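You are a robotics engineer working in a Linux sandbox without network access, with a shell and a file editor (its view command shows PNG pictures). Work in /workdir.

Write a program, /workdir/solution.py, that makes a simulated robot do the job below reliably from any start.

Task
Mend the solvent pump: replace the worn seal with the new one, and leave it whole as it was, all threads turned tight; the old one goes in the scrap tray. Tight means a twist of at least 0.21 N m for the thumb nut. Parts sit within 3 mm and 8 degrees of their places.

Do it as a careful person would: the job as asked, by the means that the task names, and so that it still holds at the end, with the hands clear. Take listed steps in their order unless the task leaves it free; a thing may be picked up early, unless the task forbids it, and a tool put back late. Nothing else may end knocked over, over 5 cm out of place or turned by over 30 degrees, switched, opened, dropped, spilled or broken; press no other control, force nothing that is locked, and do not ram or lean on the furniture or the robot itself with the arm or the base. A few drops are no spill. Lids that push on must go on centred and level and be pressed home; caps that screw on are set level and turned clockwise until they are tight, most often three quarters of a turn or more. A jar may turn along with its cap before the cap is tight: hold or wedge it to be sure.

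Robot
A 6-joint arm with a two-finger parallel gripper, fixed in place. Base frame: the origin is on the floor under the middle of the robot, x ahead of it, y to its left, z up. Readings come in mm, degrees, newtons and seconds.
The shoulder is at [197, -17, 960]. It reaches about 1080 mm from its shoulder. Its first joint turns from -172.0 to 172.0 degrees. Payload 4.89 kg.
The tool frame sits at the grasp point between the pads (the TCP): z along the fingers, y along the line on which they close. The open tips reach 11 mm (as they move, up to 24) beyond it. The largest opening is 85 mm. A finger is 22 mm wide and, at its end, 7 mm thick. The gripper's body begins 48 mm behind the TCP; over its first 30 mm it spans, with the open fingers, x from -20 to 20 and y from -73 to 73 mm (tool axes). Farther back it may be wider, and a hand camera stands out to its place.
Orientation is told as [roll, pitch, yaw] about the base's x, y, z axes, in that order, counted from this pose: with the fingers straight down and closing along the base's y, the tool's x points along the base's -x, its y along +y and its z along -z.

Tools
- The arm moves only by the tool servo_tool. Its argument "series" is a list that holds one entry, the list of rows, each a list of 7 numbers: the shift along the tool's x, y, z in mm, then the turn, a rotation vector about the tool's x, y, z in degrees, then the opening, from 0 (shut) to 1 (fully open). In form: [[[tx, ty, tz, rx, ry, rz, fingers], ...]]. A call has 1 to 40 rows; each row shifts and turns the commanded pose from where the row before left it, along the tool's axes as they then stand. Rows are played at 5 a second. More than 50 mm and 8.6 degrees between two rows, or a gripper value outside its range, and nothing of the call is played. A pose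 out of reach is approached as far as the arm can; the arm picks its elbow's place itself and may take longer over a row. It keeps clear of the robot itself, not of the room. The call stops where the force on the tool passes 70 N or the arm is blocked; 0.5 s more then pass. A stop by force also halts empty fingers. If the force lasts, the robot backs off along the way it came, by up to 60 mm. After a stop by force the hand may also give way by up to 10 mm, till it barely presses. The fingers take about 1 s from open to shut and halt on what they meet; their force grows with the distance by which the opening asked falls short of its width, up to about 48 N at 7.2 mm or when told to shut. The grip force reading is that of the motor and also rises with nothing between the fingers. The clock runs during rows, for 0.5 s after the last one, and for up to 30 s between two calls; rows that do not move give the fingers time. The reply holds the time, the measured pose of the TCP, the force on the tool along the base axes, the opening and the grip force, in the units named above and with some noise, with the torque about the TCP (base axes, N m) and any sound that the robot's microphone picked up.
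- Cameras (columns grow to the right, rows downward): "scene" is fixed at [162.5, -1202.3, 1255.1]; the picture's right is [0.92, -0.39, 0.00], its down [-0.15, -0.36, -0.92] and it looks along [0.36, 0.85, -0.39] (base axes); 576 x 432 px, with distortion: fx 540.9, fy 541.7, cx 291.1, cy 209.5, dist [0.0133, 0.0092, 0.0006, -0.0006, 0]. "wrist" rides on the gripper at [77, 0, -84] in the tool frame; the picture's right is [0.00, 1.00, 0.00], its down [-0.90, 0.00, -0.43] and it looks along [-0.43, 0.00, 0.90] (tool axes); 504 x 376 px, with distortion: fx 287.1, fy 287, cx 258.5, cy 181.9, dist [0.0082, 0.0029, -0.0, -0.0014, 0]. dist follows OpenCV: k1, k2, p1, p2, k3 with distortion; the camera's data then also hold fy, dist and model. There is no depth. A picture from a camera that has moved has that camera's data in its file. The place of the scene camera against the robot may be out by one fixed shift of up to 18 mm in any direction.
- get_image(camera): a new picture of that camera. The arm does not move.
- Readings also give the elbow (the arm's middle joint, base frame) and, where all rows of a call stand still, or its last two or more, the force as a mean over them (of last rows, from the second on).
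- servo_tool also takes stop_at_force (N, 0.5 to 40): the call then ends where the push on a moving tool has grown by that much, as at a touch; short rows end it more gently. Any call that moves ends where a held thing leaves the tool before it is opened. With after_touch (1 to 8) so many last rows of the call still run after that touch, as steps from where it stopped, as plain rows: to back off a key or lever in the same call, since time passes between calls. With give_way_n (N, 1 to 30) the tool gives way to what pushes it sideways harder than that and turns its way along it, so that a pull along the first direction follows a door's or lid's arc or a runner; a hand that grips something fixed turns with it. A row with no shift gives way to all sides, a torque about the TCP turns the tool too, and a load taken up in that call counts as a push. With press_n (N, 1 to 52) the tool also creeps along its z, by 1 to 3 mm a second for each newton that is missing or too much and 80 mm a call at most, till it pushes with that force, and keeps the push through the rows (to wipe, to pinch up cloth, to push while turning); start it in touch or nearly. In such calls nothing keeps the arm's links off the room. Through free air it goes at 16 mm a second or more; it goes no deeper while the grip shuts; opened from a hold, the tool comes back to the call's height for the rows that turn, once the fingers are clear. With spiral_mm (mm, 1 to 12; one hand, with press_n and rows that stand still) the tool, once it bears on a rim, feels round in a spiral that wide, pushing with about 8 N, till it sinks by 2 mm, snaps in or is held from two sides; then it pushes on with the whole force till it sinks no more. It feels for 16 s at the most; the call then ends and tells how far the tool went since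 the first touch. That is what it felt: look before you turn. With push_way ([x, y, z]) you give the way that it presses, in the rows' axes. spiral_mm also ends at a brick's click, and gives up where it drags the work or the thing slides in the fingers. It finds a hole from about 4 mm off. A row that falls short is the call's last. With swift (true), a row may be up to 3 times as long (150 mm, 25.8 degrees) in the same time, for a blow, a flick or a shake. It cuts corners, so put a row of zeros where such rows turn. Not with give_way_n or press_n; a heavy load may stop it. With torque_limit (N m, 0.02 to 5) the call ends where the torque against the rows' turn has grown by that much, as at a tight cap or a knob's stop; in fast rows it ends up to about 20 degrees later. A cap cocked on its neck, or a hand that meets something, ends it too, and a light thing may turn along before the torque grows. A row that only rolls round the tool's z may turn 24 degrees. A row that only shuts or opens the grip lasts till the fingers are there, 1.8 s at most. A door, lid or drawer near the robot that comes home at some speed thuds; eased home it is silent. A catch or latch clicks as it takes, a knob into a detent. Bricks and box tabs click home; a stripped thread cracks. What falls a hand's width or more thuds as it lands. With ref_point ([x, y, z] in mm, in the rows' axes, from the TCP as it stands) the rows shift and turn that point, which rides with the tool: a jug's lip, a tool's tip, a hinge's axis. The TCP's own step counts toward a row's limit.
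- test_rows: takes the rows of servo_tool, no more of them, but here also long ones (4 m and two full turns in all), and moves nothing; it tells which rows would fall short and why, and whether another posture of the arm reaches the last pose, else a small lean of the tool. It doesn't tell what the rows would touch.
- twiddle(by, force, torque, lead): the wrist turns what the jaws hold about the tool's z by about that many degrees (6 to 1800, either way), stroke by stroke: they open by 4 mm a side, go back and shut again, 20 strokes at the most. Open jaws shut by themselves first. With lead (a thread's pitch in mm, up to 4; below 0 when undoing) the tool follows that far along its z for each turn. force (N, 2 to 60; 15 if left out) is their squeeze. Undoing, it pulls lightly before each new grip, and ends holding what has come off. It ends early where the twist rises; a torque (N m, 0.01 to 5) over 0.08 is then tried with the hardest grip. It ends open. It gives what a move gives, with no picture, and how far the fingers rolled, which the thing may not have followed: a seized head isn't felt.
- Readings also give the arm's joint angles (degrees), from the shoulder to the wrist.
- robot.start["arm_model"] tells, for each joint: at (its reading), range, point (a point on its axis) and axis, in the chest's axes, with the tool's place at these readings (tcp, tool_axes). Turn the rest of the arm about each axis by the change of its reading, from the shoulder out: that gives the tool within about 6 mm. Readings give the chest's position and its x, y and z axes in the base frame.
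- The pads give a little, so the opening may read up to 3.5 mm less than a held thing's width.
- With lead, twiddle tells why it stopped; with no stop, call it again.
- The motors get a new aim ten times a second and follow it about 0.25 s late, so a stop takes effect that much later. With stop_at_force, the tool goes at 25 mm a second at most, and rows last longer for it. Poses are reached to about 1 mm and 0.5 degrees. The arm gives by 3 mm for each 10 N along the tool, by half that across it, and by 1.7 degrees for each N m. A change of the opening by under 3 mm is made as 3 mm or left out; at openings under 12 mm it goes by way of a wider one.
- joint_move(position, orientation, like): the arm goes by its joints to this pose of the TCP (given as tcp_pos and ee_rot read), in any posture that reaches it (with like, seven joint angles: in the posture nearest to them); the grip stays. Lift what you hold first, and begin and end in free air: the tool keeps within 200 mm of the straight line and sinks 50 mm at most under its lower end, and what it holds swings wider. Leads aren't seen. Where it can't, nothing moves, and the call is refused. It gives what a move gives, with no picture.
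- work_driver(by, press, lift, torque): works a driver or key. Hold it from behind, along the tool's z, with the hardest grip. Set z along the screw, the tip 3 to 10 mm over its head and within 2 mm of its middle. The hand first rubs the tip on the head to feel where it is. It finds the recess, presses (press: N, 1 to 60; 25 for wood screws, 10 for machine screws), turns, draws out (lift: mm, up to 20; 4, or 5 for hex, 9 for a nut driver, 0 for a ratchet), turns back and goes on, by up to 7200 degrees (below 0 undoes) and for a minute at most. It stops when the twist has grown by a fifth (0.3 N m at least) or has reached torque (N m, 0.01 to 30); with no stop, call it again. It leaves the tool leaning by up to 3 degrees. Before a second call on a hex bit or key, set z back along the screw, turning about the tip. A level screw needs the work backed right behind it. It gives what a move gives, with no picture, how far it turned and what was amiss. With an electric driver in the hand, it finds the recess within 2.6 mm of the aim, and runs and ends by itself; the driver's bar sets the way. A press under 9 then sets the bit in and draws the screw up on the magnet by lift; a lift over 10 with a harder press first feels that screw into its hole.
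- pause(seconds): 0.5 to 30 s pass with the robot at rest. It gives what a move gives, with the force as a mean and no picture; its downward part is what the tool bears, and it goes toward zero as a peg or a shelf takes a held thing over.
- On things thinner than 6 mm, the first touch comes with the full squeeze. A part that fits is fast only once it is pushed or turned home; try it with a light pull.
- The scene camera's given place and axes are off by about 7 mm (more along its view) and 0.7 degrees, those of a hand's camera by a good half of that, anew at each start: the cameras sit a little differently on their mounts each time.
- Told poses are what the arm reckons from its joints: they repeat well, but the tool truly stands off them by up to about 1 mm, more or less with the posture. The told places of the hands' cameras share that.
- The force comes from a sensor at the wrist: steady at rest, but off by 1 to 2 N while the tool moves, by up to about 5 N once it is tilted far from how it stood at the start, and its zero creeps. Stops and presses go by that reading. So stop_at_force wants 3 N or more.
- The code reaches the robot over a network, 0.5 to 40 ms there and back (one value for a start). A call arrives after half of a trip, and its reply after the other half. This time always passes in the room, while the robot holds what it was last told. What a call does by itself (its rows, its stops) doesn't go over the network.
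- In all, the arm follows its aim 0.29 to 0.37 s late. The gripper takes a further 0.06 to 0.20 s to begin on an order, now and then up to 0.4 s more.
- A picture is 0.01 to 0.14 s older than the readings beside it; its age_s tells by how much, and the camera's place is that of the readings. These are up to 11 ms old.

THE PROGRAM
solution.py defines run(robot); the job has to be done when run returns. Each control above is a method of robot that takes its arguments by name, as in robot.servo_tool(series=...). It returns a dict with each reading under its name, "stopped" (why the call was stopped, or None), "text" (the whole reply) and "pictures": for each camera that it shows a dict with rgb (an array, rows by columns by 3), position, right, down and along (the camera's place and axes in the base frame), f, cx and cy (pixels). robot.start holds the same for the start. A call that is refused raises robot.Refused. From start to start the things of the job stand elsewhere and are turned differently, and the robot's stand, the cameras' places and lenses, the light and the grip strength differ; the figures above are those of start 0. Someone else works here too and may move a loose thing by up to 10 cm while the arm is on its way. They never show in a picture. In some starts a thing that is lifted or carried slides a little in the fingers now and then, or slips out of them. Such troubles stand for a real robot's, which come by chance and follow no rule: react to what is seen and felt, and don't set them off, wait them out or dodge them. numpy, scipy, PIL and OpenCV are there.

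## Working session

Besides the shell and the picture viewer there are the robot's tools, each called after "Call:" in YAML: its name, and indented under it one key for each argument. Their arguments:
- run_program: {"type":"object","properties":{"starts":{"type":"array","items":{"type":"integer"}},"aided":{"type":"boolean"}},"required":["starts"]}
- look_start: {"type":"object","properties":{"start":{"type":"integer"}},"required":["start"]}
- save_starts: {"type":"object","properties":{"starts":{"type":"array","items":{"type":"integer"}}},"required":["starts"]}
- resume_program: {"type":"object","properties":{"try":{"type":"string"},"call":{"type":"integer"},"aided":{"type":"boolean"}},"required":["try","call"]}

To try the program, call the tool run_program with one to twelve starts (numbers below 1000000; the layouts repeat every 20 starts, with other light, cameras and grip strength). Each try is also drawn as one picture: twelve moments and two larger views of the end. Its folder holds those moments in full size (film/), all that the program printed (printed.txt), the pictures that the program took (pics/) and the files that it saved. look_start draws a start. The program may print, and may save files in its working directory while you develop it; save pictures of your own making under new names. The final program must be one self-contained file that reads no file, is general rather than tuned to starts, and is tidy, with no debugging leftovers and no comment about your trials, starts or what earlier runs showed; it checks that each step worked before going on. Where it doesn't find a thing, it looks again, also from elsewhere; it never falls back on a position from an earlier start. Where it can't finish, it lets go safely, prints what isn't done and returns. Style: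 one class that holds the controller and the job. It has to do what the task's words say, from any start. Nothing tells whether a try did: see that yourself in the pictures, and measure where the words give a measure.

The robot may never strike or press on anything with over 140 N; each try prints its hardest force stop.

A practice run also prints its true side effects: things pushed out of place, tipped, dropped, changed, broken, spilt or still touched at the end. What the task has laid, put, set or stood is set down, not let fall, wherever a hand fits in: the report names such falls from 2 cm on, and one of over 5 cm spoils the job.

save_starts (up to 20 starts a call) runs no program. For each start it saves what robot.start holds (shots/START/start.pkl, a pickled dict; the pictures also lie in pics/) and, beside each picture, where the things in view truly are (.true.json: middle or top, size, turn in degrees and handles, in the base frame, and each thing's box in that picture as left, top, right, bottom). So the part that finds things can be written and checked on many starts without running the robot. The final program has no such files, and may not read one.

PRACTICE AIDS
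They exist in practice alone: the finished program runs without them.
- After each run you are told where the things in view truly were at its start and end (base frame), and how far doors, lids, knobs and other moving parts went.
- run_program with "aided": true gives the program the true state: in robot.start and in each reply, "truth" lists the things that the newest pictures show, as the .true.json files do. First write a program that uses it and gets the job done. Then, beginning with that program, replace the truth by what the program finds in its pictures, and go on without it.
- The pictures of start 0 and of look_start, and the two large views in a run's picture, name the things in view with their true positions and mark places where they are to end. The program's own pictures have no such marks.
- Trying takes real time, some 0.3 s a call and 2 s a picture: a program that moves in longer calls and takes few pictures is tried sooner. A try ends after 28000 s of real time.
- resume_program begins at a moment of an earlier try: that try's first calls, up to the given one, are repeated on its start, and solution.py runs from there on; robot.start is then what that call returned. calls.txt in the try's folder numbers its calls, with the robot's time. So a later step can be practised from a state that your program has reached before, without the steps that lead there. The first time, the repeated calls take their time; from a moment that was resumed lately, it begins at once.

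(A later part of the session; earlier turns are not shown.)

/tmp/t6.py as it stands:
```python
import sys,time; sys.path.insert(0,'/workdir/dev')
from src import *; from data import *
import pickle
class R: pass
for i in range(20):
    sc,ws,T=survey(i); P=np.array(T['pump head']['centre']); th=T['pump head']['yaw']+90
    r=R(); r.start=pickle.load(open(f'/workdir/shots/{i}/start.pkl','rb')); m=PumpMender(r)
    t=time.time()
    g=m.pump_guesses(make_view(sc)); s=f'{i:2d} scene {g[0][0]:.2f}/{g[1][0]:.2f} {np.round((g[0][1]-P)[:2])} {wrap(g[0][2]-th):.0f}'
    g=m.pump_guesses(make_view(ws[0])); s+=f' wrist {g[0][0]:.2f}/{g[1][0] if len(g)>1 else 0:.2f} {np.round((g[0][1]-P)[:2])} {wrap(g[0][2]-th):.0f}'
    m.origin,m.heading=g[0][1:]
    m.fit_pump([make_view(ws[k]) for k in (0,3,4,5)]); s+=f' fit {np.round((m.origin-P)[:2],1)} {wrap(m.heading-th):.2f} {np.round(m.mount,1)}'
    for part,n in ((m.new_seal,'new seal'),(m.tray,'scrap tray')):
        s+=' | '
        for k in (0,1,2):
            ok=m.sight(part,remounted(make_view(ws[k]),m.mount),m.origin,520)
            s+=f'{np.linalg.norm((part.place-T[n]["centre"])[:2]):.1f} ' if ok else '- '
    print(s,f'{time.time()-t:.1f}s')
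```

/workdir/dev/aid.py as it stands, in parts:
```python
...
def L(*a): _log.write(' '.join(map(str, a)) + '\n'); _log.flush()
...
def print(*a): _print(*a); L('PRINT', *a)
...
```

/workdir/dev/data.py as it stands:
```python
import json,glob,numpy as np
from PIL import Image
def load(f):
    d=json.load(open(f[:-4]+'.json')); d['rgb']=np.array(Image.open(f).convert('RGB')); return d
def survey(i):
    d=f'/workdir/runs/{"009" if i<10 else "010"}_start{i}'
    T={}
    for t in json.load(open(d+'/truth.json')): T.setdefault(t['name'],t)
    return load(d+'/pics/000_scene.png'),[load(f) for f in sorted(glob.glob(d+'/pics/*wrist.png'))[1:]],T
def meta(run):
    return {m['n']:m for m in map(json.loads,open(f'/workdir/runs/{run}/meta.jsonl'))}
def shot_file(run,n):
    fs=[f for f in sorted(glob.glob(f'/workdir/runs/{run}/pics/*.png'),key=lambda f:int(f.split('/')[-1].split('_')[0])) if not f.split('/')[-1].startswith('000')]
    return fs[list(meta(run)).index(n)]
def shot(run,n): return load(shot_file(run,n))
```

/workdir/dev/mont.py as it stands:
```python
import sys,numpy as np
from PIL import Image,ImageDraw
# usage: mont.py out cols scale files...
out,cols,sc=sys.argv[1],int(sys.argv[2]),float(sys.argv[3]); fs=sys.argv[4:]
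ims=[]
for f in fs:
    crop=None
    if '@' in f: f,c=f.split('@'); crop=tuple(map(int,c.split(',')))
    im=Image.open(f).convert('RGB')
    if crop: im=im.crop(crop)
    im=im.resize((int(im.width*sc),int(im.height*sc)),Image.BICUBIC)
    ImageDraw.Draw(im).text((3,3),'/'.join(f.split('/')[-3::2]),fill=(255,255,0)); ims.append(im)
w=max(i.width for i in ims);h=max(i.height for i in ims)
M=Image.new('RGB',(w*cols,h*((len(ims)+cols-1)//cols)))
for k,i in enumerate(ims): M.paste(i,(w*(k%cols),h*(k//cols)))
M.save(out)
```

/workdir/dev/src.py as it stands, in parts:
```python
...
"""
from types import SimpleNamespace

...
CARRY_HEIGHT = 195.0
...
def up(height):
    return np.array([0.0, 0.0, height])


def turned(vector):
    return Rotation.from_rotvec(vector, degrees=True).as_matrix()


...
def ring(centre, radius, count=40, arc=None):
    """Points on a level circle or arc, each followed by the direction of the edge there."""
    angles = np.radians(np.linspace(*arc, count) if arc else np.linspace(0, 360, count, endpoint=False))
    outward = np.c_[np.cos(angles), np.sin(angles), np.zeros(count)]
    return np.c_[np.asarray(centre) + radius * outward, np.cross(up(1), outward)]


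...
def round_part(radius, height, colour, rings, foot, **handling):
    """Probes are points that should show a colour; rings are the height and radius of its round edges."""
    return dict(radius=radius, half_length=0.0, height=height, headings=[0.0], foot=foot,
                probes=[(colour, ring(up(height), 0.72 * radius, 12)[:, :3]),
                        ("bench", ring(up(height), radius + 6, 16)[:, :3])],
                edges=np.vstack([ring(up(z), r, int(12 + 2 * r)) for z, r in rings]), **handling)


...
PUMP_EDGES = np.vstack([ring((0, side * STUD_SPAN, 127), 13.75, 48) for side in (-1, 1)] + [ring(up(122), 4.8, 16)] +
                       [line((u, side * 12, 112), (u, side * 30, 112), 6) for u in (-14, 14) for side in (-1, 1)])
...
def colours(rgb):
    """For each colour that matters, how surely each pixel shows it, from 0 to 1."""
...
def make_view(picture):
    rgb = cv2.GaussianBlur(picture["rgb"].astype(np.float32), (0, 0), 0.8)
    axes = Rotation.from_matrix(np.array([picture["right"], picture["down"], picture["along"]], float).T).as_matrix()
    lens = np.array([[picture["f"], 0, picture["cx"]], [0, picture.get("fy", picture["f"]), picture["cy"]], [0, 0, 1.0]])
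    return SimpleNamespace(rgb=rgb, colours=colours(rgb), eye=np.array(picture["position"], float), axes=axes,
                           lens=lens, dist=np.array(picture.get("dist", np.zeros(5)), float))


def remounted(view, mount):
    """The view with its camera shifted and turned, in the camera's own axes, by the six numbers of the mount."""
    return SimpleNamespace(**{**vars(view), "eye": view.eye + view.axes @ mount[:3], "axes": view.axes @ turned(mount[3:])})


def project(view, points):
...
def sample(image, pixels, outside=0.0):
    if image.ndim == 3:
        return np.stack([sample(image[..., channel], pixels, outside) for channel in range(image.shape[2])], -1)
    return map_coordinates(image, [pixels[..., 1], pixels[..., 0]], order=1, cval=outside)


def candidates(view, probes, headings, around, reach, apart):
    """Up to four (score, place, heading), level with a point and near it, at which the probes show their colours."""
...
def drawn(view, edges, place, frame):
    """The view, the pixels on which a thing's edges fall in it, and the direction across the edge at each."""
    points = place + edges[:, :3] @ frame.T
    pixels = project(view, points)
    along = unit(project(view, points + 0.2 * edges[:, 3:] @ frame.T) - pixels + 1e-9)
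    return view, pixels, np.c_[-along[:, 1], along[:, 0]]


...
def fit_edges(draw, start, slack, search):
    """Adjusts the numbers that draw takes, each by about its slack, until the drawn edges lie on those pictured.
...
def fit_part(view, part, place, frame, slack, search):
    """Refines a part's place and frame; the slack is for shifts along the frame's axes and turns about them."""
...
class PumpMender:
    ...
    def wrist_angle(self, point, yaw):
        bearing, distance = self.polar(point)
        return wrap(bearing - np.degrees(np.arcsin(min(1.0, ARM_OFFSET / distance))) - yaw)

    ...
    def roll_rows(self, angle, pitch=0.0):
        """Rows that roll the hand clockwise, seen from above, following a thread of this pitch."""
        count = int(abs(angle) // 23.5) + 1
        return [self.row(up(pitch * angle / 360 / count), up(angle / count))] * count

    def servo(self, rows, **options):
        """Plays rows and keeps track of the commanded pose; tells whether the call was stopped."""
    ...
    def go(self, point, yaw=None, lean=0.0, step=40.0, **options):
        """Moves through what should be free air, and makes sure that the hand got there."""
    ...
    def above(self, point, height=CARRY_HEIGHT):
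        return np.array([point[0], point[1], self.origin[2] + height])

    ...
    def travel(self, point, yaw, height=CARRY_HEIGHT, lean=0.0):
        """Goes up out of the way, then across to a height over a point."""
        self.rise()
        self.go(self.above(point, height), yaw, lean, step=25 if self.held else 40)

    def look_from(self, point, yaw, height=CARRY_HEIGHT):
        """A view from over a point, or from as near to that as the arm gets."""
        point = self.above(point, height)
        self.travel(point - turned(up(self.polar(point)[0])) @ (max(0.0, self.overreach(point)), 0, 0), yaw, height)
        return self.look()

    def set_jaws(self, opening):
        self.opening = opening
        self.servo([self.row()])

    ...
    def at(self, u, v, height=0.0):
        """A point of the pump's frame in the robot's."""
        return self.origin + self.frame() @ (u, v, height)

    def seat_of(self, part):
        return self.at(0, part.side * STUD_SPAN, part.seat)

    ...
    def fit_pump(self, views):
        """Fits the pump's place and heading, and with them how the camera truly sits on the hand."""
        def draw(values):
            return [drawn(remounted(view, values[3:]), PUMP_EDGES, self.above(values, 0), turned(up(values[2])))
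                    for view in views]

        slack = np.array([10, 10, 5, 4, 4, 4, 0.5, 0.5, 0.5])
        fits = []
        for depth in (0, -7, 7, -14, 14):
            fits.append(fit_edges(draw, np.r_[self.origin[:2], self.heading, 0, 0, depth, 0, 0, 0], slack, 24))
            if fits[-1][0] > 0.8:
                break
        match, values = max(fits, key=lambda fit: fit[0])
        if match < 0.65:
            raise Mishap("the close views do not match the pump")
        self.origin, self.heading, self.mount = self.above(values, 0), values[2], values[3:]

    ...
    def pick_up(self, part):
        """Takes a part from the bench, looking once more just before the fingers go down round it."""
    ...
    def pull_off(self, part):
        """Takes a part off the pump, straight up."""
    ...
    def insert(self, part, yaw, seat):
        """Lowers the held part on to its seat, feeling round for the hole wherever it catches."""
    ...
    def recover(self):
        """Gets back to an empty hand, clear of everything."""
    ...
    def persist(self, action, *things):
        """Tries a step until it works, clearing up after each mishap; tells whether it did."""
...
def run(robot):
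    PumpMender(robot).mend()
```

```bash
cd /workdir && for s in 3 14 17 18 19; do echo "--- $s"; grep -B7 -A4 "PRINT Setback" runs/013_start$s/log.txt | sed -E 's/ j6 [^ ]+//; s/; the commanded pose is now the measured one//' | cut -c1-250; done
```

```text
--- 3
#125 PIC new_seal[204, 779, 746]y86t0 pump_head[245, 541, 771]y-49t0 clamp_bar[80, 803, 746]y-135t0 thumb_nut[336, 621, 747]y-89t0 thumb_nut[335, 705, 747]y26t0 scrap_tray[374, 507, 752]y-67t0
SIGHT new seal reach 130 True [203.6, 779.2, 740.3] 0.0 err [-0.4, 0.2]
GRASP new seal [-70.0, 30.0]
#126 servo 16  t 298.0 [202.9, 779.1, 935.9] [0.0, -0.1, -69.8] F [0.2, 0.1, 0.2] Tz 0.01 gap 36.5 0.0 
#127 servo 4  t 299.4 [203.6, 779.0, 817.4] [0.0, -0.1, -69.8] F [-0.5, 0.0, 0.4] Tz 0.02 gap 36.5 0.0 
#128 PIC new_seal[204, 850, 746]y91t0 pump_head[245, 541, 771]y-49t0 clamp_bar[80, 803, 746]y-135t0 thumb_nut[336, 621, 747]y-89t0 thumb_nut[335, 705, 747]y26t0 scrap_tray[374, 507, 752]y-67t0
SIGHT new seal reach 10 False  0.0 err None
PRINT Setback: the new seal is no longer where it was.
#129 servo 1  t 300.5 [203.6, 779.0, 817.5] [0.0, -0.1, -69.8] F [-0.07, -0.17, 0.26] Tz 0.01 gap 46.4 0.0 
#130 servo 4  t 301.9 [203.6, 778.7, 935.5] [0.0, -0.1, -69.8] F [0.0, 0.0, -0.1] Tz 0.0 gap 46.4 0.1 
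#131 servo 16  t 305.7 [203.5, 778.6, 935.5] [0.1, -0.1, 45.3] F [0.4, -0.3, 0.0] Tz 0.0 gap 85.1 0.0 
#132 PIC new_seal[204, 850, 746]y91t0 pump_head[245, 541, 771]y-49t0 clamp_bar[80, 803, 746]y-135t0 thumb_nut[336, 621, 747]y-89t0 thumb_nut[335, 705, 747]y26t0 scrap_tray[374, 507, 752]y-67t0
--- 14
#161 PIC new_seal[565, -300, 806]y55t0 pump_head[564, -301, 831]y-90t0 clamp_bar[587, -141, 746]y-1t0 thumb_nut[746, -301, 747]y-46t0 thumb_nut[705, -392, 747]y-133t0 scrap_tray[642, -495, 752]y-113t0
SIGHT clamp bar reach 130 True [587.9, -141.4, 740.1] -1.0 err [0.9, -0.4]
GRASP clamp bar [-1.0, 26.0]
#162 servo 2  t 364.0 [587.5, -141.5, 934.9] [-0.1, 0.0, -1.1] F [0.1, 0.0, 0.1] Tz 0.03 gap 44.5 0.0 
#163 servo 5  t 365.6 [587.7, -141.9, 812.6] [-0.1, 0.0, -1.1] F [-0.5, 0.5, -0.6] Tz 0.04 gap 44.5 0.0 
#164 PIC new_seal[565, -300, 806]y55t0 pump_head[564, -301, 831]y-90t0 clamp_bar[643, -154, 746]y0t0 thumb_nut[746, -301, 747]y-46t0 thumb_nut[705, -392, 747]y-133t0 scrap_tray[642, -495, 752]y-113t0
SIGHT clamp bar reach 10 False  -1.0 err None
PRINT Setback: the clamp bar is no longer where it was.
#165 servo 1  t 367.2 [587.7, -141.8, 812.5] [-0.2, 0.0, -1.1] F [-0.38, 0.3, -0.57] Tz 0.03 gap 54.4 0.0 
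#166 servo 5  t 368.8 [587.5, -141.7, 934.0] [-0.2, 0.0, -1.1] F [-0.2, 0.7, -0.3] Tz 0.01 gap 54.4 0.1 
#167 servo 2  t 369.8 [588.4, -141.4, 934.9] [-0.1, 0.1, -0.4] F [0.8, -0.5, -0.4] Tz 0.02 gap 85.3 0.1 
#168 PIC new_seal[565, -300, 806]y55t0 pump_head[564, -301, 831]y-90t0 clamp_bar[676, -162, 746]y-1t0 thumb_nut[746, -301, 747]y-46t0 thumb_nut[705, -392, 747]y-133t0 scrap_tray[642, -495, 752]y-113t0
--- 17
#4 PIC new_seal[546, -257, 746]y13t0 pump_head[465, -400, 831]y-90t0 clamp_bar[465, -400, 846]y-90t0 thumb_nut[465, -353, 860]y-90t0 thumb_nut[465, -447, 860]y-90t0 scrap_tray[600, -609, 752]y-93t0
#5 servo 22  t 8.1 [465.0, -396.6, 934.9] [-0.1, -0.1, -163.0] F [-0.8, 0.1, 0.4] Tz -0.01 gap 85.2 0.0 
#6 PIC new_seal[546, -257, 746]y13t0 pump_head[465, -400, 831]y-90t0 clamp_bar[465, -400, 846]y-90t0 thumb_nut[465, -353, 860]y-90t0 thumb_nut[465, -447, 860]y-90t0 scrap_tray[600, -609, 752]y-93t0
#7 servo 15  t 11.8 [465.1, -396.6, 935.1] [0.0, -0.2, -57.9] F [-0.7, -0.9, -0.2] Tz -0.01 gap 85.2 0.1 
#8 PIC new_seal[546, -257, 746]y13t0 pump_head[465, -400, 831]y-90t0 clamp_bar[465, -400, 846]y-90t0 thumb_nut[465, -353, 860]y-90t0 thumb_nut[465, -447, 860]y-90t0 scrap_tray[600, -609, 752]y-93t0
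#9 servo 15  t 15.4 [465.3, -396.7, 935.3] [0.0, 0.1, 47.3] F [-0.7, 0.0, 0.1] Tz 0.01 gap 85.2 0.1 
#10 PIC new_seal[546, -257, 746]y13t0 pump_head[465, -400, 831]y-90t0 clamp_bar[465, -400, 846]y-90t0 thumb_nut[465, -353, 860]y-90t0 thumb_nut[465, -447, 860]y-90t0 scrap_tray[600, -609, 752]y-93t0
PRINT Setback: the close views do not match the pump.
#11 servo 1  t 18.7 [465.3, -396.7, 935.3] [0.0, 0.1, 47.2] F [-0.52, 0.15, 0.11] Tz 0.01 gap 85.2 0.1 
#12 PIC new_seal[546, -257, 746]y13t0 pump_head[465, -400, 831]y-90t0 clamp_bar[465, -400, 846]y-90t0 thumb_nut[465, -353, 860]y-90t0 thumb_nut[465, -447, 860]y-90t0 scrap_tray[600, -609, 752]y-93t0
#13 servo 7  t 20.8 [435.7, -399.3, 1080.0] [-0.1, -0.2, 0.0] F [-0.9, -0.1, 0.3] Tz -0.01 gap 85.2 0.0 
#14 PIC new_seal[546, -257, 746]y13t0 pump_head[465, -400, 831]y-90t0 clamp_bar[465, -400, 846]y-90t0 thumb_nut[465, -353, 860]y-90t0 thumb_nut[465, -447, 860]y-90t0 scrap_tray[600, -609, 752]y-93t0
--
#138 PIC new_seal[546, -257, 746]y13t0 pump_head[647, -388, 771]y0t0 clamp_bar[446, -559, 746]y0t0 thumb_nut[584, -488, 747]y-134t0 thumb_nut[595, -310, 747]y-133t0 scrap_tray[600, -609, 752]y-93t0
SIGHT new seal reach 10 True [545.9, -255.6, 740.5] 0.0 err [-0.1, 1.4]
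#139 servo 2  t 322.4 [545.3, -256.1, 790.6] [-0.1, 0.1, 0.1] F [-0.2, -0.5, 0.6] Tz 0.01 gap 36.5 0.1 
#140 servo 6 {'stop_at_force': 6} t 324.2 [545.3, -256.0, 766.6] [-0.1, 0.1, 0.1] F [-0.1, -0.1, 0.8] Tz 0.01 gap 36.5 0.1 
#141 servo 1  t 325.4 [545.3, -256.0, 766.6] [-0.1, 0.1, 0.1] F [-0.01, -0.18, 0.92] Tz 0.01 gap 24.0 28.4 
#142 servo 10  t 328.0 [544.7, -255.8, 935.7] [-0.1, 0.1, 0.1] F [0.0, -0.4, 1.1] Tz -0.02 gap 24.0 28.1 
#143 servo 13  t 329.6 [515.9, -308.4, 935.5] [0.0, 0.0, -32.7] F [0.3, 0.1, 0.7] Tz -0.01 gap 18.8 0.0 stopped in row 5: the held thing left the tool heard: thud
PRINT Setback: the new seal slipped out of the fingers.
#144 servo 6  t 331.4 [515.8, -308.4, 935.4] [0.0, 0.0, 0.2] F [-0.1, -0.6, 1.5] Tz 0.0 gap 85.2 0.0 
#145 PIC new_seal[529, -287, 746]y-44t0 pump_head[647, -388, 771]y0t0 clamp_bar[446, -559, 746]y0t0 thumb_nut[584, -488, 747]y-134t0 thumb_nut[595, -310, 747]y-133t0 worn_seal[600, -608, 750]y0t0 scrap_tray[600, -609, 752]y-93t0
SIGHT new seal reach 130 True [528.9, -285.7, 740.5] 0.0 err [-0.1, 1.3]
GRASP new seal [-80.0, 26.0]
--- 18
#130 servo 10  t 307.3 [573.9, -96.1, 937.3] [0.2, -0.1, 39.8] F [-0.4, 0.5, -0.6] Tz 0.03 gap 36.0 0.0 
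#131 servo 5  t 308.9 [574.8, -95.4, 814.9] [0.2, -0.1, 39.8] F [0.3, 0.3, -0.3] Tz 0.01 gap 36.0 0.1 
#132 PIC new_seal[572, -97, 746]y118t0 pump_head[745, -221, 771]y0t0 clamp_bar[556, -210, 746]y-90t0 thumb_nut[666, -261, 747]y-136t0 thumb_nut[736, -311, 747]y-135t0
SIGHT new seal reach 10 True [572.3, -96.8, 741.2] 0.0 err [0.3, 0.2]
#133 servo 2  t 310.1 [572.0, -96.0, 792.0] [0.2, -0.1, 39.8] F [-0.4, 0.5, -0.6] Tz 0.0 gap 36.0 0.0 
#134 servo 6 {'stop_at_force': 6} t 311.9 [572.7, -95.8, 767.2] [0.2, -0.1, 39.8] F [-0.5, 0.2, 0.3] Tz 0.02 gap 36.0 0.1 
#135 servo 1  t 313.5 [572.7, -95.8, 767.3] [0.2, -0.1, 39.8] F [-0.63, -0.01, 0.46] Tz 0.03 gap 18.9 0.0 
PRINT Setback: the fingers did not close on the new seal.
#136 servo 1  t 314.5 [572.7, -95.8, 767.3] [0.2, -0.1, 39.8] F [-0.6, -0.03, 0.44] Tz 0.01 gap 28.8 0.1 
#137 servo 6  t 316.3 [571.8, -96.4, 936.8] [0.2, -0.1, 39.8] F [-0.2, 0.9, -0.3] Tz 0.03 gap 28.8 0.2 
#138 servo 7  t 318.4 [572.0, -97.4, 936.9] [0.3, -0.1, -0.4] F [-0.4, -0.5, 0.7] Tz 0.04 gap 84.9 0.0 
#139 PIC new_seal[509, -133, 746]y112t0 pump_head[745, -221, 771]y0t0 clamp_bar[556, -210, 746]y-90t0 thumb_nut[666, -261, 747]y-136t0 thumb_nut[736, -311, 747]y-135t0
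--
#175 servo 5  t 381.3 [556.9, -210.0, 814.5] [0.0, 0.1, -90.6] F [-0.3, 0.3, 0.1] Tz 0.02 gap 44.7 0.0 
#176 PIC new_seal[615, -400, 806]y-161t0 pump_head[616, -400, 831]y-89t0 clamp_bar[556, -210, 746]y-90t0 thumb_nut[666, -261, 747]y-136t0 thumb_nut[736, -311, 747]y-135t0 scrap_tray[614, -600, 752]y-79t0
SIGHT clamp bar reach 10 True [556.8, -210.0, 741.2] -90.5 err [0.8, 0.0]
#177 servo 2  t 382.5 [556.9, -209.8, 791.3] [0.0, 0.1, -90.6] F [0.2, 1.3, -0.5] Tz 0.02 gap 44.7 0.0 
#178 servo 6 {'stop_at_force': 6} t 384.3 [557.4, -210.1, 767.2] [0.0, 0.1, -90.6] F [0.1, 0.0, 0.3] Tz 0.02 gap 44.7 0.0 
#179 servo 1  t 385.7 [557.4, -210.0, 767.3] [0.0, 0.1, -90.6] F [0.03, -0.03, 0.54] Tz 0.02 gap 27.9 26.9 
#180 servo 10  t 387.3 [556.9, -209.6, 863.6] [0.1, 0.1, -90.6] F [-0.6, 1.0, -0.5] Tz 0.02 gap 19.5 0.2 stopped in row 6: the held thing left the tool
PRINT Setback: the clamp bar slipped out of the fingers.
#181 servo 1  t 388.5 [557.0, -209.6, 863.8] [0.1, 0.1, -90.6] F [0.0, 0.15, -0.29] Tz 0.02 gap 29.7 0.1 
#182 servo 3  t 389.7 [556.4, -209.4, 936.1] [0.1, 0.1, -90.6] F [-0.5, 0.0, 0.0] Tz 0.02 gap 29.7 0.0 
#183 servo 13  t 392.9 [556.3, -209.2, 936.4] [0.1, 0.0, 0.0] F [-0.5, 0.6, -0.2] Tz 0.05 gap 84.9 0.1 
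#184 PIC new_seal[615, -400, 806]y-161t0 pump_head[616, -400, 831]y-89t0 clamp_bar[527, -211, 746]y-88t0 thumb_nut[666, -261, 747]y-136t0 thumb_nut[736, -311, 747]y-135t0 scrap_tray[614, -600, 752]y-79t0
--- 19
#161 servo 2  t 370.7 [554.7, -189.9, 935.4] [0.0, 0.0, -0.3] F [-0.4, -0.1, 0.0] Tz -0.01 gap 44.4 0.1 
#162 servo 5  t 372.3 [554.4, -190.5, 813.4] [0.0, 0.0, -0.3] F [0.1, -0.3, 0.8] Tz 0.0 gap 44.4 0.1 
#163 PIC new_seal[515, -350, 806]y-78t0 pump_head[515, -350, 831]y-91t0 clamp_bar[555, -190, 746]y0t0 thumb_nut[696, -349, 747]y-43t0 thumb_nut[635, -261, 747]y-132t0 scrap_tray[582, -535, 752]y-86t0
SIGHT clamp bar reach 10 True [554.4, -190.7, 740.4] -0.1 err [-0.6, -0.7]
#164 servo 2  t 373.6 [554.0, -190.3, 790.6] [0.0, 0.0, -0.3] F [-0.4, -0.2, 0.4] Tz 0.0 gap 44.4 0.0 
#165 servo 6 {'stop_at_force': 6} t 375.4 [554.8, -190.3, 766.9] [0.0, 0.0, -0.3] F [-0.4, 0.4, 0.9] Tz 0.0 gap 44.4 0.0 
#166 servo 1  t 376.7 [554.8, -190.3, 766.9] [0.0, 0.0, 0.1] F [-0.1, -0.18, 0.69] Tz 0.01 gap 19.6 0.0 
PRINT Setback: the fingers did not close on the clamp bar.
#167 servo 1  t 377.8 [554.8, -190.3, 766.9] [0.0, 0.0, 0.1] F [-0.05, -0.29, 0.71] Tz 0.0 gap 29.7 0.0 
#168 servo 6  t 379.6 [554.0, -190.3, 935.6] [0.0, 0.0, 0.1] F [-0.1, 0.0, 0.4] Tz -0.02 gap 29.7 0.1 
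#169 servo 2  t 381.4 [554.9, -190.6, 935.4] [0.0, 0.0, 0.1] F [-0.3, -0.4, 0.4] Tz -0.03 gap 85.1 0.0 
#170 PIC new_seal[515, -350, 806]y-78t0 pump_head[515, -350, 831]y-91t0 clamp_bar[516, -112, 746]y1t0 thumb_nut[696, -349, 747]y-43t0 thumb_nut[635, -261, 747]y-132t0 scrap_tray[582, -535, 752]y-86t0
```

```bash
cd /workdir && grep -B8 -m1 "PRINT Setback" runs/013_start24/log.txt | sed -E 's/ j6 [^ ]+//' | cut -c1-200; cat > /tmp/s.py <<'EOF'
import sys; sys.path.insert(0,'/workdir/dev')
from data import *
# usage: s.py run:n ... -> /tmp/a.png montage
import subprocess
fs=[]
for a in sys.argv[3:]:
    crop=''
    if '@' in a: a,crop=a.split('@'); crop='@'+crop
    r,n=a.split(':'); fs.append(shot_file(r,int(n))+crop)
subprocess.run(['python','/workdir/dev/mont.py','/tmp/a.png',sys.argv[1],sys.argv[2],*fs])
EOF
cp /tmp/s.py dev/show.py; n=$(grep -B3 -m1 "PRINT Setback" runs/013_start24/log.txt | grep PIC | sed -E 's/#([0-9]+) .*/\1/'); python dev/show.py 3 1 013_start24:$n 013_start17:6 013_start17:10
```

```text
#124 servo 10  t 299.5 [687.0, -152.6, 935.5] [0.0, -0.2, 0.2] F [-0.5, -0.2, -0.1] Tz -0.01 gap 84.7 0.0 
#125 PIC new_seal[688, -153, 746]y163t0 pump_head[775, -150, 771]y0t0 clamp_bar[606, -90, 746]y0t0 thumb_nut[796, -250, 747]y-70t0 thumb_nut[735, -341, 747]y-139t0 scrap_tray[617, -485, 752]y-115t0
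SIGHT new seal reach 130 True [688.7, -152.9, 740.2] 0.0 err [0.7, 0.1]
GRASP new seal [-100.0, 26.0]
#126 servo 14  t 303.1 [688.4, -152.2, 935.4] [0.0, 0.1, -99.8] F [-0.4, 0.8, -0.3] Tz -0.01 gap 35.7 0.1 
#127 servo 5  t 304.8 [688.4, -152.4, 813.0] [0.0, 0.1, -99.7] F [-0.4, 0.4, 0.0] Tz -0.01 gap 35.7 0.1 
#128 PIC new_seal[688, -153, 746]y163t0 pump_head[775, -150, 771]y0t0 clamp_bar[606, -90, 746]y0t0 thumb_nut[796, -250, 747]y-70t0 thumb_nut[735, -341, 747]y-139t0 scrap_tray[617, -485, 752]y-115t0
SIGHT new seal reach 10 False  0.0 err None
PRINT Setback: the new seal is no longer where it was.
```

View /tmp/a.png

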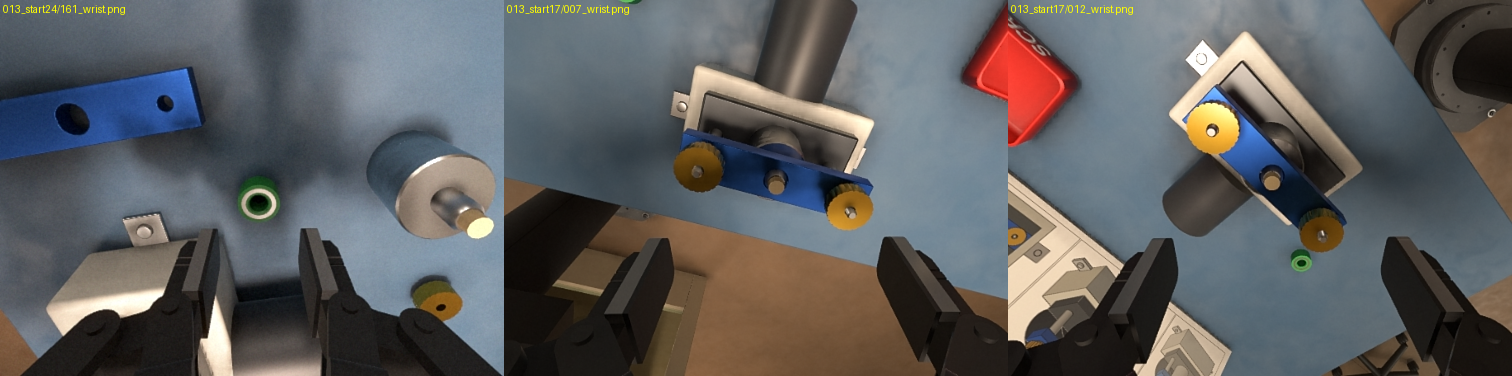

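```bash
cd /workdir && cat >> dev/data.py <<'EOF'
def job_at(run,n):
    """a PumpMender in the state of picture n, and the view"""
    import pickle,src,types
    i=int(run.split('start')[1])%20; M=meta(run)[n]
    m=src.PumpMender(types.SimpleNamespace(start=pickle.load(open(f'/workdir/shots/{i}/start.pkl','rb'))))
    m.origin,m.heading,m.mount=np.array(M['origin']),M['heading'],np.array(M['mount'])
    m.now=dict(m.now,tcp_pos=M['tcp'],ee_rot=M['rot'],finger_gap=M['gap'])
    return m,src.remounted(src.make_view(shot(run,n)),m.mount),M
EOF
cat > /tmp/t12.py <<'EOF'
import sys; sys.path.insert(0,'/workdir/dev')
from src import *; from data import *
m,v,M=job_at('013_start24',128); part=m.new_seal
c=candidates(v,part.probes,[0],np.array([688.7,-152.9,740.2]),10,15); print(c)
for s,p,h in c: print(fit_part(v,part,p,np.eye(3),(8,8,.1,.1,.1,6),5)[:2])
p=np.array([688.7,-152.9,740.2])
for name,pts in part.probes: print(name,sample(v.colours[name],project(v,p+pts)).round(2), sample(v.rgb,project(v,p+pts))[:6].round())
m,v,M=job_at('013_start17',6); views=[make_view(shot('013_start17',n)) for n in (4,6,8,10)]
def draw(values): return [drawn(remounted(view, values[3:]), PUMP_EDGES, m.above(values, 0), turned(up(values[2]))) for view in views]
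slack = np.array([10, 10, 5, 4, 4, 4, 0.5, 0.5, 0.5]); print(m.origin,m.heading)
for depth in (0,-7,7,-14,14):
    q,x=fit_edges(draw, np.r_[m.origin[:2], m.heading, 0, 0, depth, 0, 0, 0], slack, 24); print(depth,round(q,2),x.round(2))
EOF
python /tmp/t12.py; grep PUMP runs/013_start17/log.txt
```

```text
[(np.float64(0.8999316096305847), array([ 691.36, -148.  ,  740.2 ]), np.float64(0.0)), (np.float64(0.4204505681991577), array([ 685.36, -162.  ,  740.2 ]), np.float64(0.0))]
(np.float32(0.43382487), array([ 687.66062744, -150.75764129,  740.19983002]))
(np.float32(0.4392119), array([ 688.0805073 , -158.17645258,  740.19905923]))
green [0.   0.   0.01 0.   0.01 0.01 0.   0.03 0.   0.   0.02 0.  ] [[230. 215. 196.]
 [226. 210. 189.]
 [223. 207. 187.]
 [212. 199. 178.]
 [199. 187. 167.]
 [187. 173. 155.]]
bench [1.   0.94 1.   1.   0.94 1.   1.   1.   1.   1.   1.   1.   1.   0.93
 1.   1.  ] [[82. 88. 95.]
 [63. 66. 71.]
 [36. 44. 50.]
 [28. 40. 41.]
 [32. 47. 48.]
 [40. 50. 59.]]
[ 465.27855427 -396.88551036  740.        ] 4.0
0 0.58 [ 4.6452e+02 -3.9945e+02  1.3300e+00 -4.5600e+00  7.3000e-01  2.2000e+00
  1.5000e-01 -1.2000e-01  2.0000e-02]
-7 0.47 [ 4.6454e+02 -3.9908e+02  2.1100e+00 -4.4600e+00  2.8000e-01 -2.4700e+00
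 -7.0000e-02 -0.0000e+00  4.0000e-02]
7 0.58 [ 4.6421e+02 -3.9949e+02  1.2600e+00 -4.9700e+00  1.5200e+00  3.3200e+00
  3.6000e-01 -1.1000e-01 -1.0000e-02]
-14 0.41 [ 4.6502e+02 -3.9964e+02  3.2500e+00 -2.4900e+00  1.4900e+00 -1.1100e+01
 -1.0000e-02 -3.9000e-01 -6.0000e-02]
14 0.35 [ 4.6607e+02 -4.0001e+02  2.8100e+00 -2.8800e+00  1.7100e+00  8.5400e+00
 -6.0000e-02 -6.1000e-01 -1.5000e-01]
PUMP [465.0, -398.9, 740.0] 0.2 [-5.01 -1.44  0.8  -0.27 -0.    0.08]
PUMP [465.0, -398.9, 740.5] 0.19 [-4.99 -1.23  0.35 -0.27 -0.01  0.1 ]
```

```bash
cd /workdir && python - <<'EOF'
s=open('dev/src.py').read()
def rep(a,b):
    global s
    assert s.count(a)==1,a
    s=s.replace(a,b)
rep("ring(up(height), 0.72 * radius, 12)","ring(up(height), radius - 1.5, 12)")
rep('''        for depth in (0, -7, 7, -14, 14):
            fits.append(fit_edges(draw, np.r_[self.origin[:2], self.heading, 0, 0, depth, 0, 0, 0], slack, 24))
''','''        for depth, turn in product((0, -7, 7, -14, 14), (0, -3, 3)):
            fits.append(fit_edges(draw, np.r_[self.origin[:2], self.heading + turn, 0, 0, depth, 0, 0, 0], slack, 24))
''')
rep("from types import","from itertools import product\nfrom types import")
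open('dev/src.py','w').write(s)
EOF
python /tmp/t8.py | grep -v radii | tail -12; python /tmp/t6.py | cut -d'|' -f2,3 | paste - - 
cat > dev/lab1.py <<'EOF'

class Lab(Dev):
    def mend(self):
        rng = np.random.default_rng(int(abs(self.robot.start['pictures']['wrist']['rgb'].astype(int).sum())))
        self.persist(self.measure_pump); self.persist(self.survey)
        for part in (*self.nuts, self.bar, self.head, self.worn_seal, self.new_seal):
            try:
                self.recover(); self.step = 'lift ' + part.name
                self.pull_off(part) if part.on_pump else self.pick_up(part)
                over = rng.random() < 0.35 and part is not self.head
                side = rng.choice([-1, 1])
                if over: p, lean, yaw = self.at(rng.uniform(-5, 40), rng.uniform(-70, 70)), rng.uniform(-25, 0), self.heading + rng.uniform(-90, 90)
                else: p, lean, yaw = self.at(rng.uniform(20, 100), side * rng.uniform(95, 170)), rng.uniform(-100, -30), self.heading + side * rng.uniform(70, 100)
                self.travel(p, yaw, CARRY_HEIGHT + 10)
                self.go(self.above(p, 205 if over else rng.uniform(110, 170)), yaw, lean)
                if part is self.bar and not over: self.servo(self.roll_rows(rng.uniform(-60, 60)))
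                self.held = None; self.set_jaws(85); self.robot.pause(seconds=2)
                self.go(self.above(p, 230), yaw, 0)
                self.step = 'wide ' + part.name; seen = []
                for wrist in (115, 0, -115):
                    self.look_from(p, self.wrist_angle(p, wrist), 230)
                    seen += [t for t in self.robot.truth if t['name'] in part.name]
                others = [o.place for o in self.nuts if o is not part] if part.side else []
                others = [self.seat_of(self.nuts[1]) if o is None else o for o in others]
                seen = [t for t in seen if all(np.linalg.norm(np.array(t['centre'])[:2] - o[:2]) > 8 for o in others)]
                L('DROP', part.name, 'over' if over else 'side', round(lean), seen[:1])
                part.on_pump = False
                if seen:
                    part.place = np.array(seen[0]['centre'], float); self.step = 'near ' + part.name
                    for wrist in (-115, 0, 115): self.look_from(part.place, self.wrist_angle(part.place, wrist), CARRY_HEIGHT)
            except (Mishap, self.robot.Refused) as e: L('LABFAIL', e)
Dev = Lab
EOF
cat dev/src.py dev/aid.py dev/lab1.py > solution.py
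```

```text
('clamp bar', 'held') 5 min0 0.76 mean [ 0.82  0.79  0.49 -0.84 -0.13] sd [0.05 0.45 0.34 0.37 0.2 ]
('clamp bar', 'high') 5 min0 0.97 mean [ 0.99  0.5  -0.07 -0.01  0.94] sd [0.01 0.11 0.43 0.   0.07]
('clamp bar', 'hover') 5 min0 0.71 mean [ 0.81  0.57  0.06 -0.01  0.96] sd [0.07 0.34 0.39 0.01 0.05]
('new seal', 'held') 6 min0 0.52 mean [ 0.68  0.31  0.   -0.6  -0.11] sd [0.08 0.68 0.45 0.36 0.28]
('new seal', 'high') 11 min0 0.56 mean [ 0.63 -0.37  0.71 -0.    0.99] sd [0.04 0.71 0.85 0.   0.04]
('new seal', 'hover') 11 min0 0.94 mean [ 0.98 -0.04  0.44  0.    0.99] sd [0.02 0.55 0.72 0.   0.03]
('pump head', 'held') 6 min0 0.86 mean [ 0.9   0.24  0.02 -0.46  0.67] sd [0.03 0.57 0.33 0.29 0.18]
('pump head', 'high') 7 min0 0.69 mean [0.82 0.13 0.08 0.   0.97] sd [0.07 0.61 0.56 0.   0.05]
('pump head', 'hover') 7 min0 0.66 mean [ 0.77  0.45 -0.01 -0.    0.96] sd [0.06 0.6  0.4  0.   0.06]
('thumb nut', 'held') 6 min0 0.74 mean [ 0.83  0.51  0.08  0.31 -0.66] sd [0.07 0.42 0.32 0.3  0.2 ]
('thumb nut', 'high') 19 min0 0.94 mean [ 0.95  0.18 -0.01  0.    0.99] sd [0.02 0.32 0.38 0.   0.01]
('thumb nut', 'hover') 19 min0 0.9 mean [0.95 0.26 0.01 0.   0.99] sd [0.03 0.43 0.22 0.   0.05]
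 0.9 2.3 -  | 2.3 - 1.1  3.5s	 1.9 1.8 1.9  | 2.5 - 2.2  2.0s
 0.5 - -  | - - 3.0  1.9s	 0.8 1.2 1.5  | 2.3 - 0.9  1.8s
 1.6 1.1 2.0  | 2.8 - 1.0  1.9s	 0.6 0.2 -  | 2.6 - 0.9  2.0s
 1.0 0.6 0.8  | 2.5 - 2.2  2.1s	 1.5 1.6 1.1  | 2.1 12.4 1.7  2.4s
 1.7 1.4 -  | 2.0 - 0.4  2.0s	 1.2 1.6 -  | 2.1 - 2.2  2.1s
 1.2 0.5 -  | 2.5 - 0.8  1.8s	 1.3 1.7 2.5  | 4.0 - 2.0  1.9s
 1.1 2.1 -  | 5.6 29.4 2.6  2.0s	 1.5 1.0 2.6  | 2.8 - 0.8  2.3s
 1.9 1.2 1.8  | 2.3 - 2.2  2.4s	 0.4 1.7 1.7  | 4.1 14.6 2.8  2.5s
 0.8 2.5 -  | 4.2 - 1.2  1.9s	 1.5 1.3 1.3  | 3.1 - 1.5  2.2s
 1.5 1.2 -  | 1.6 - 0.8  1.8s	 0.8 0.7 -  | 1.3 - 2.9  3.8s
```

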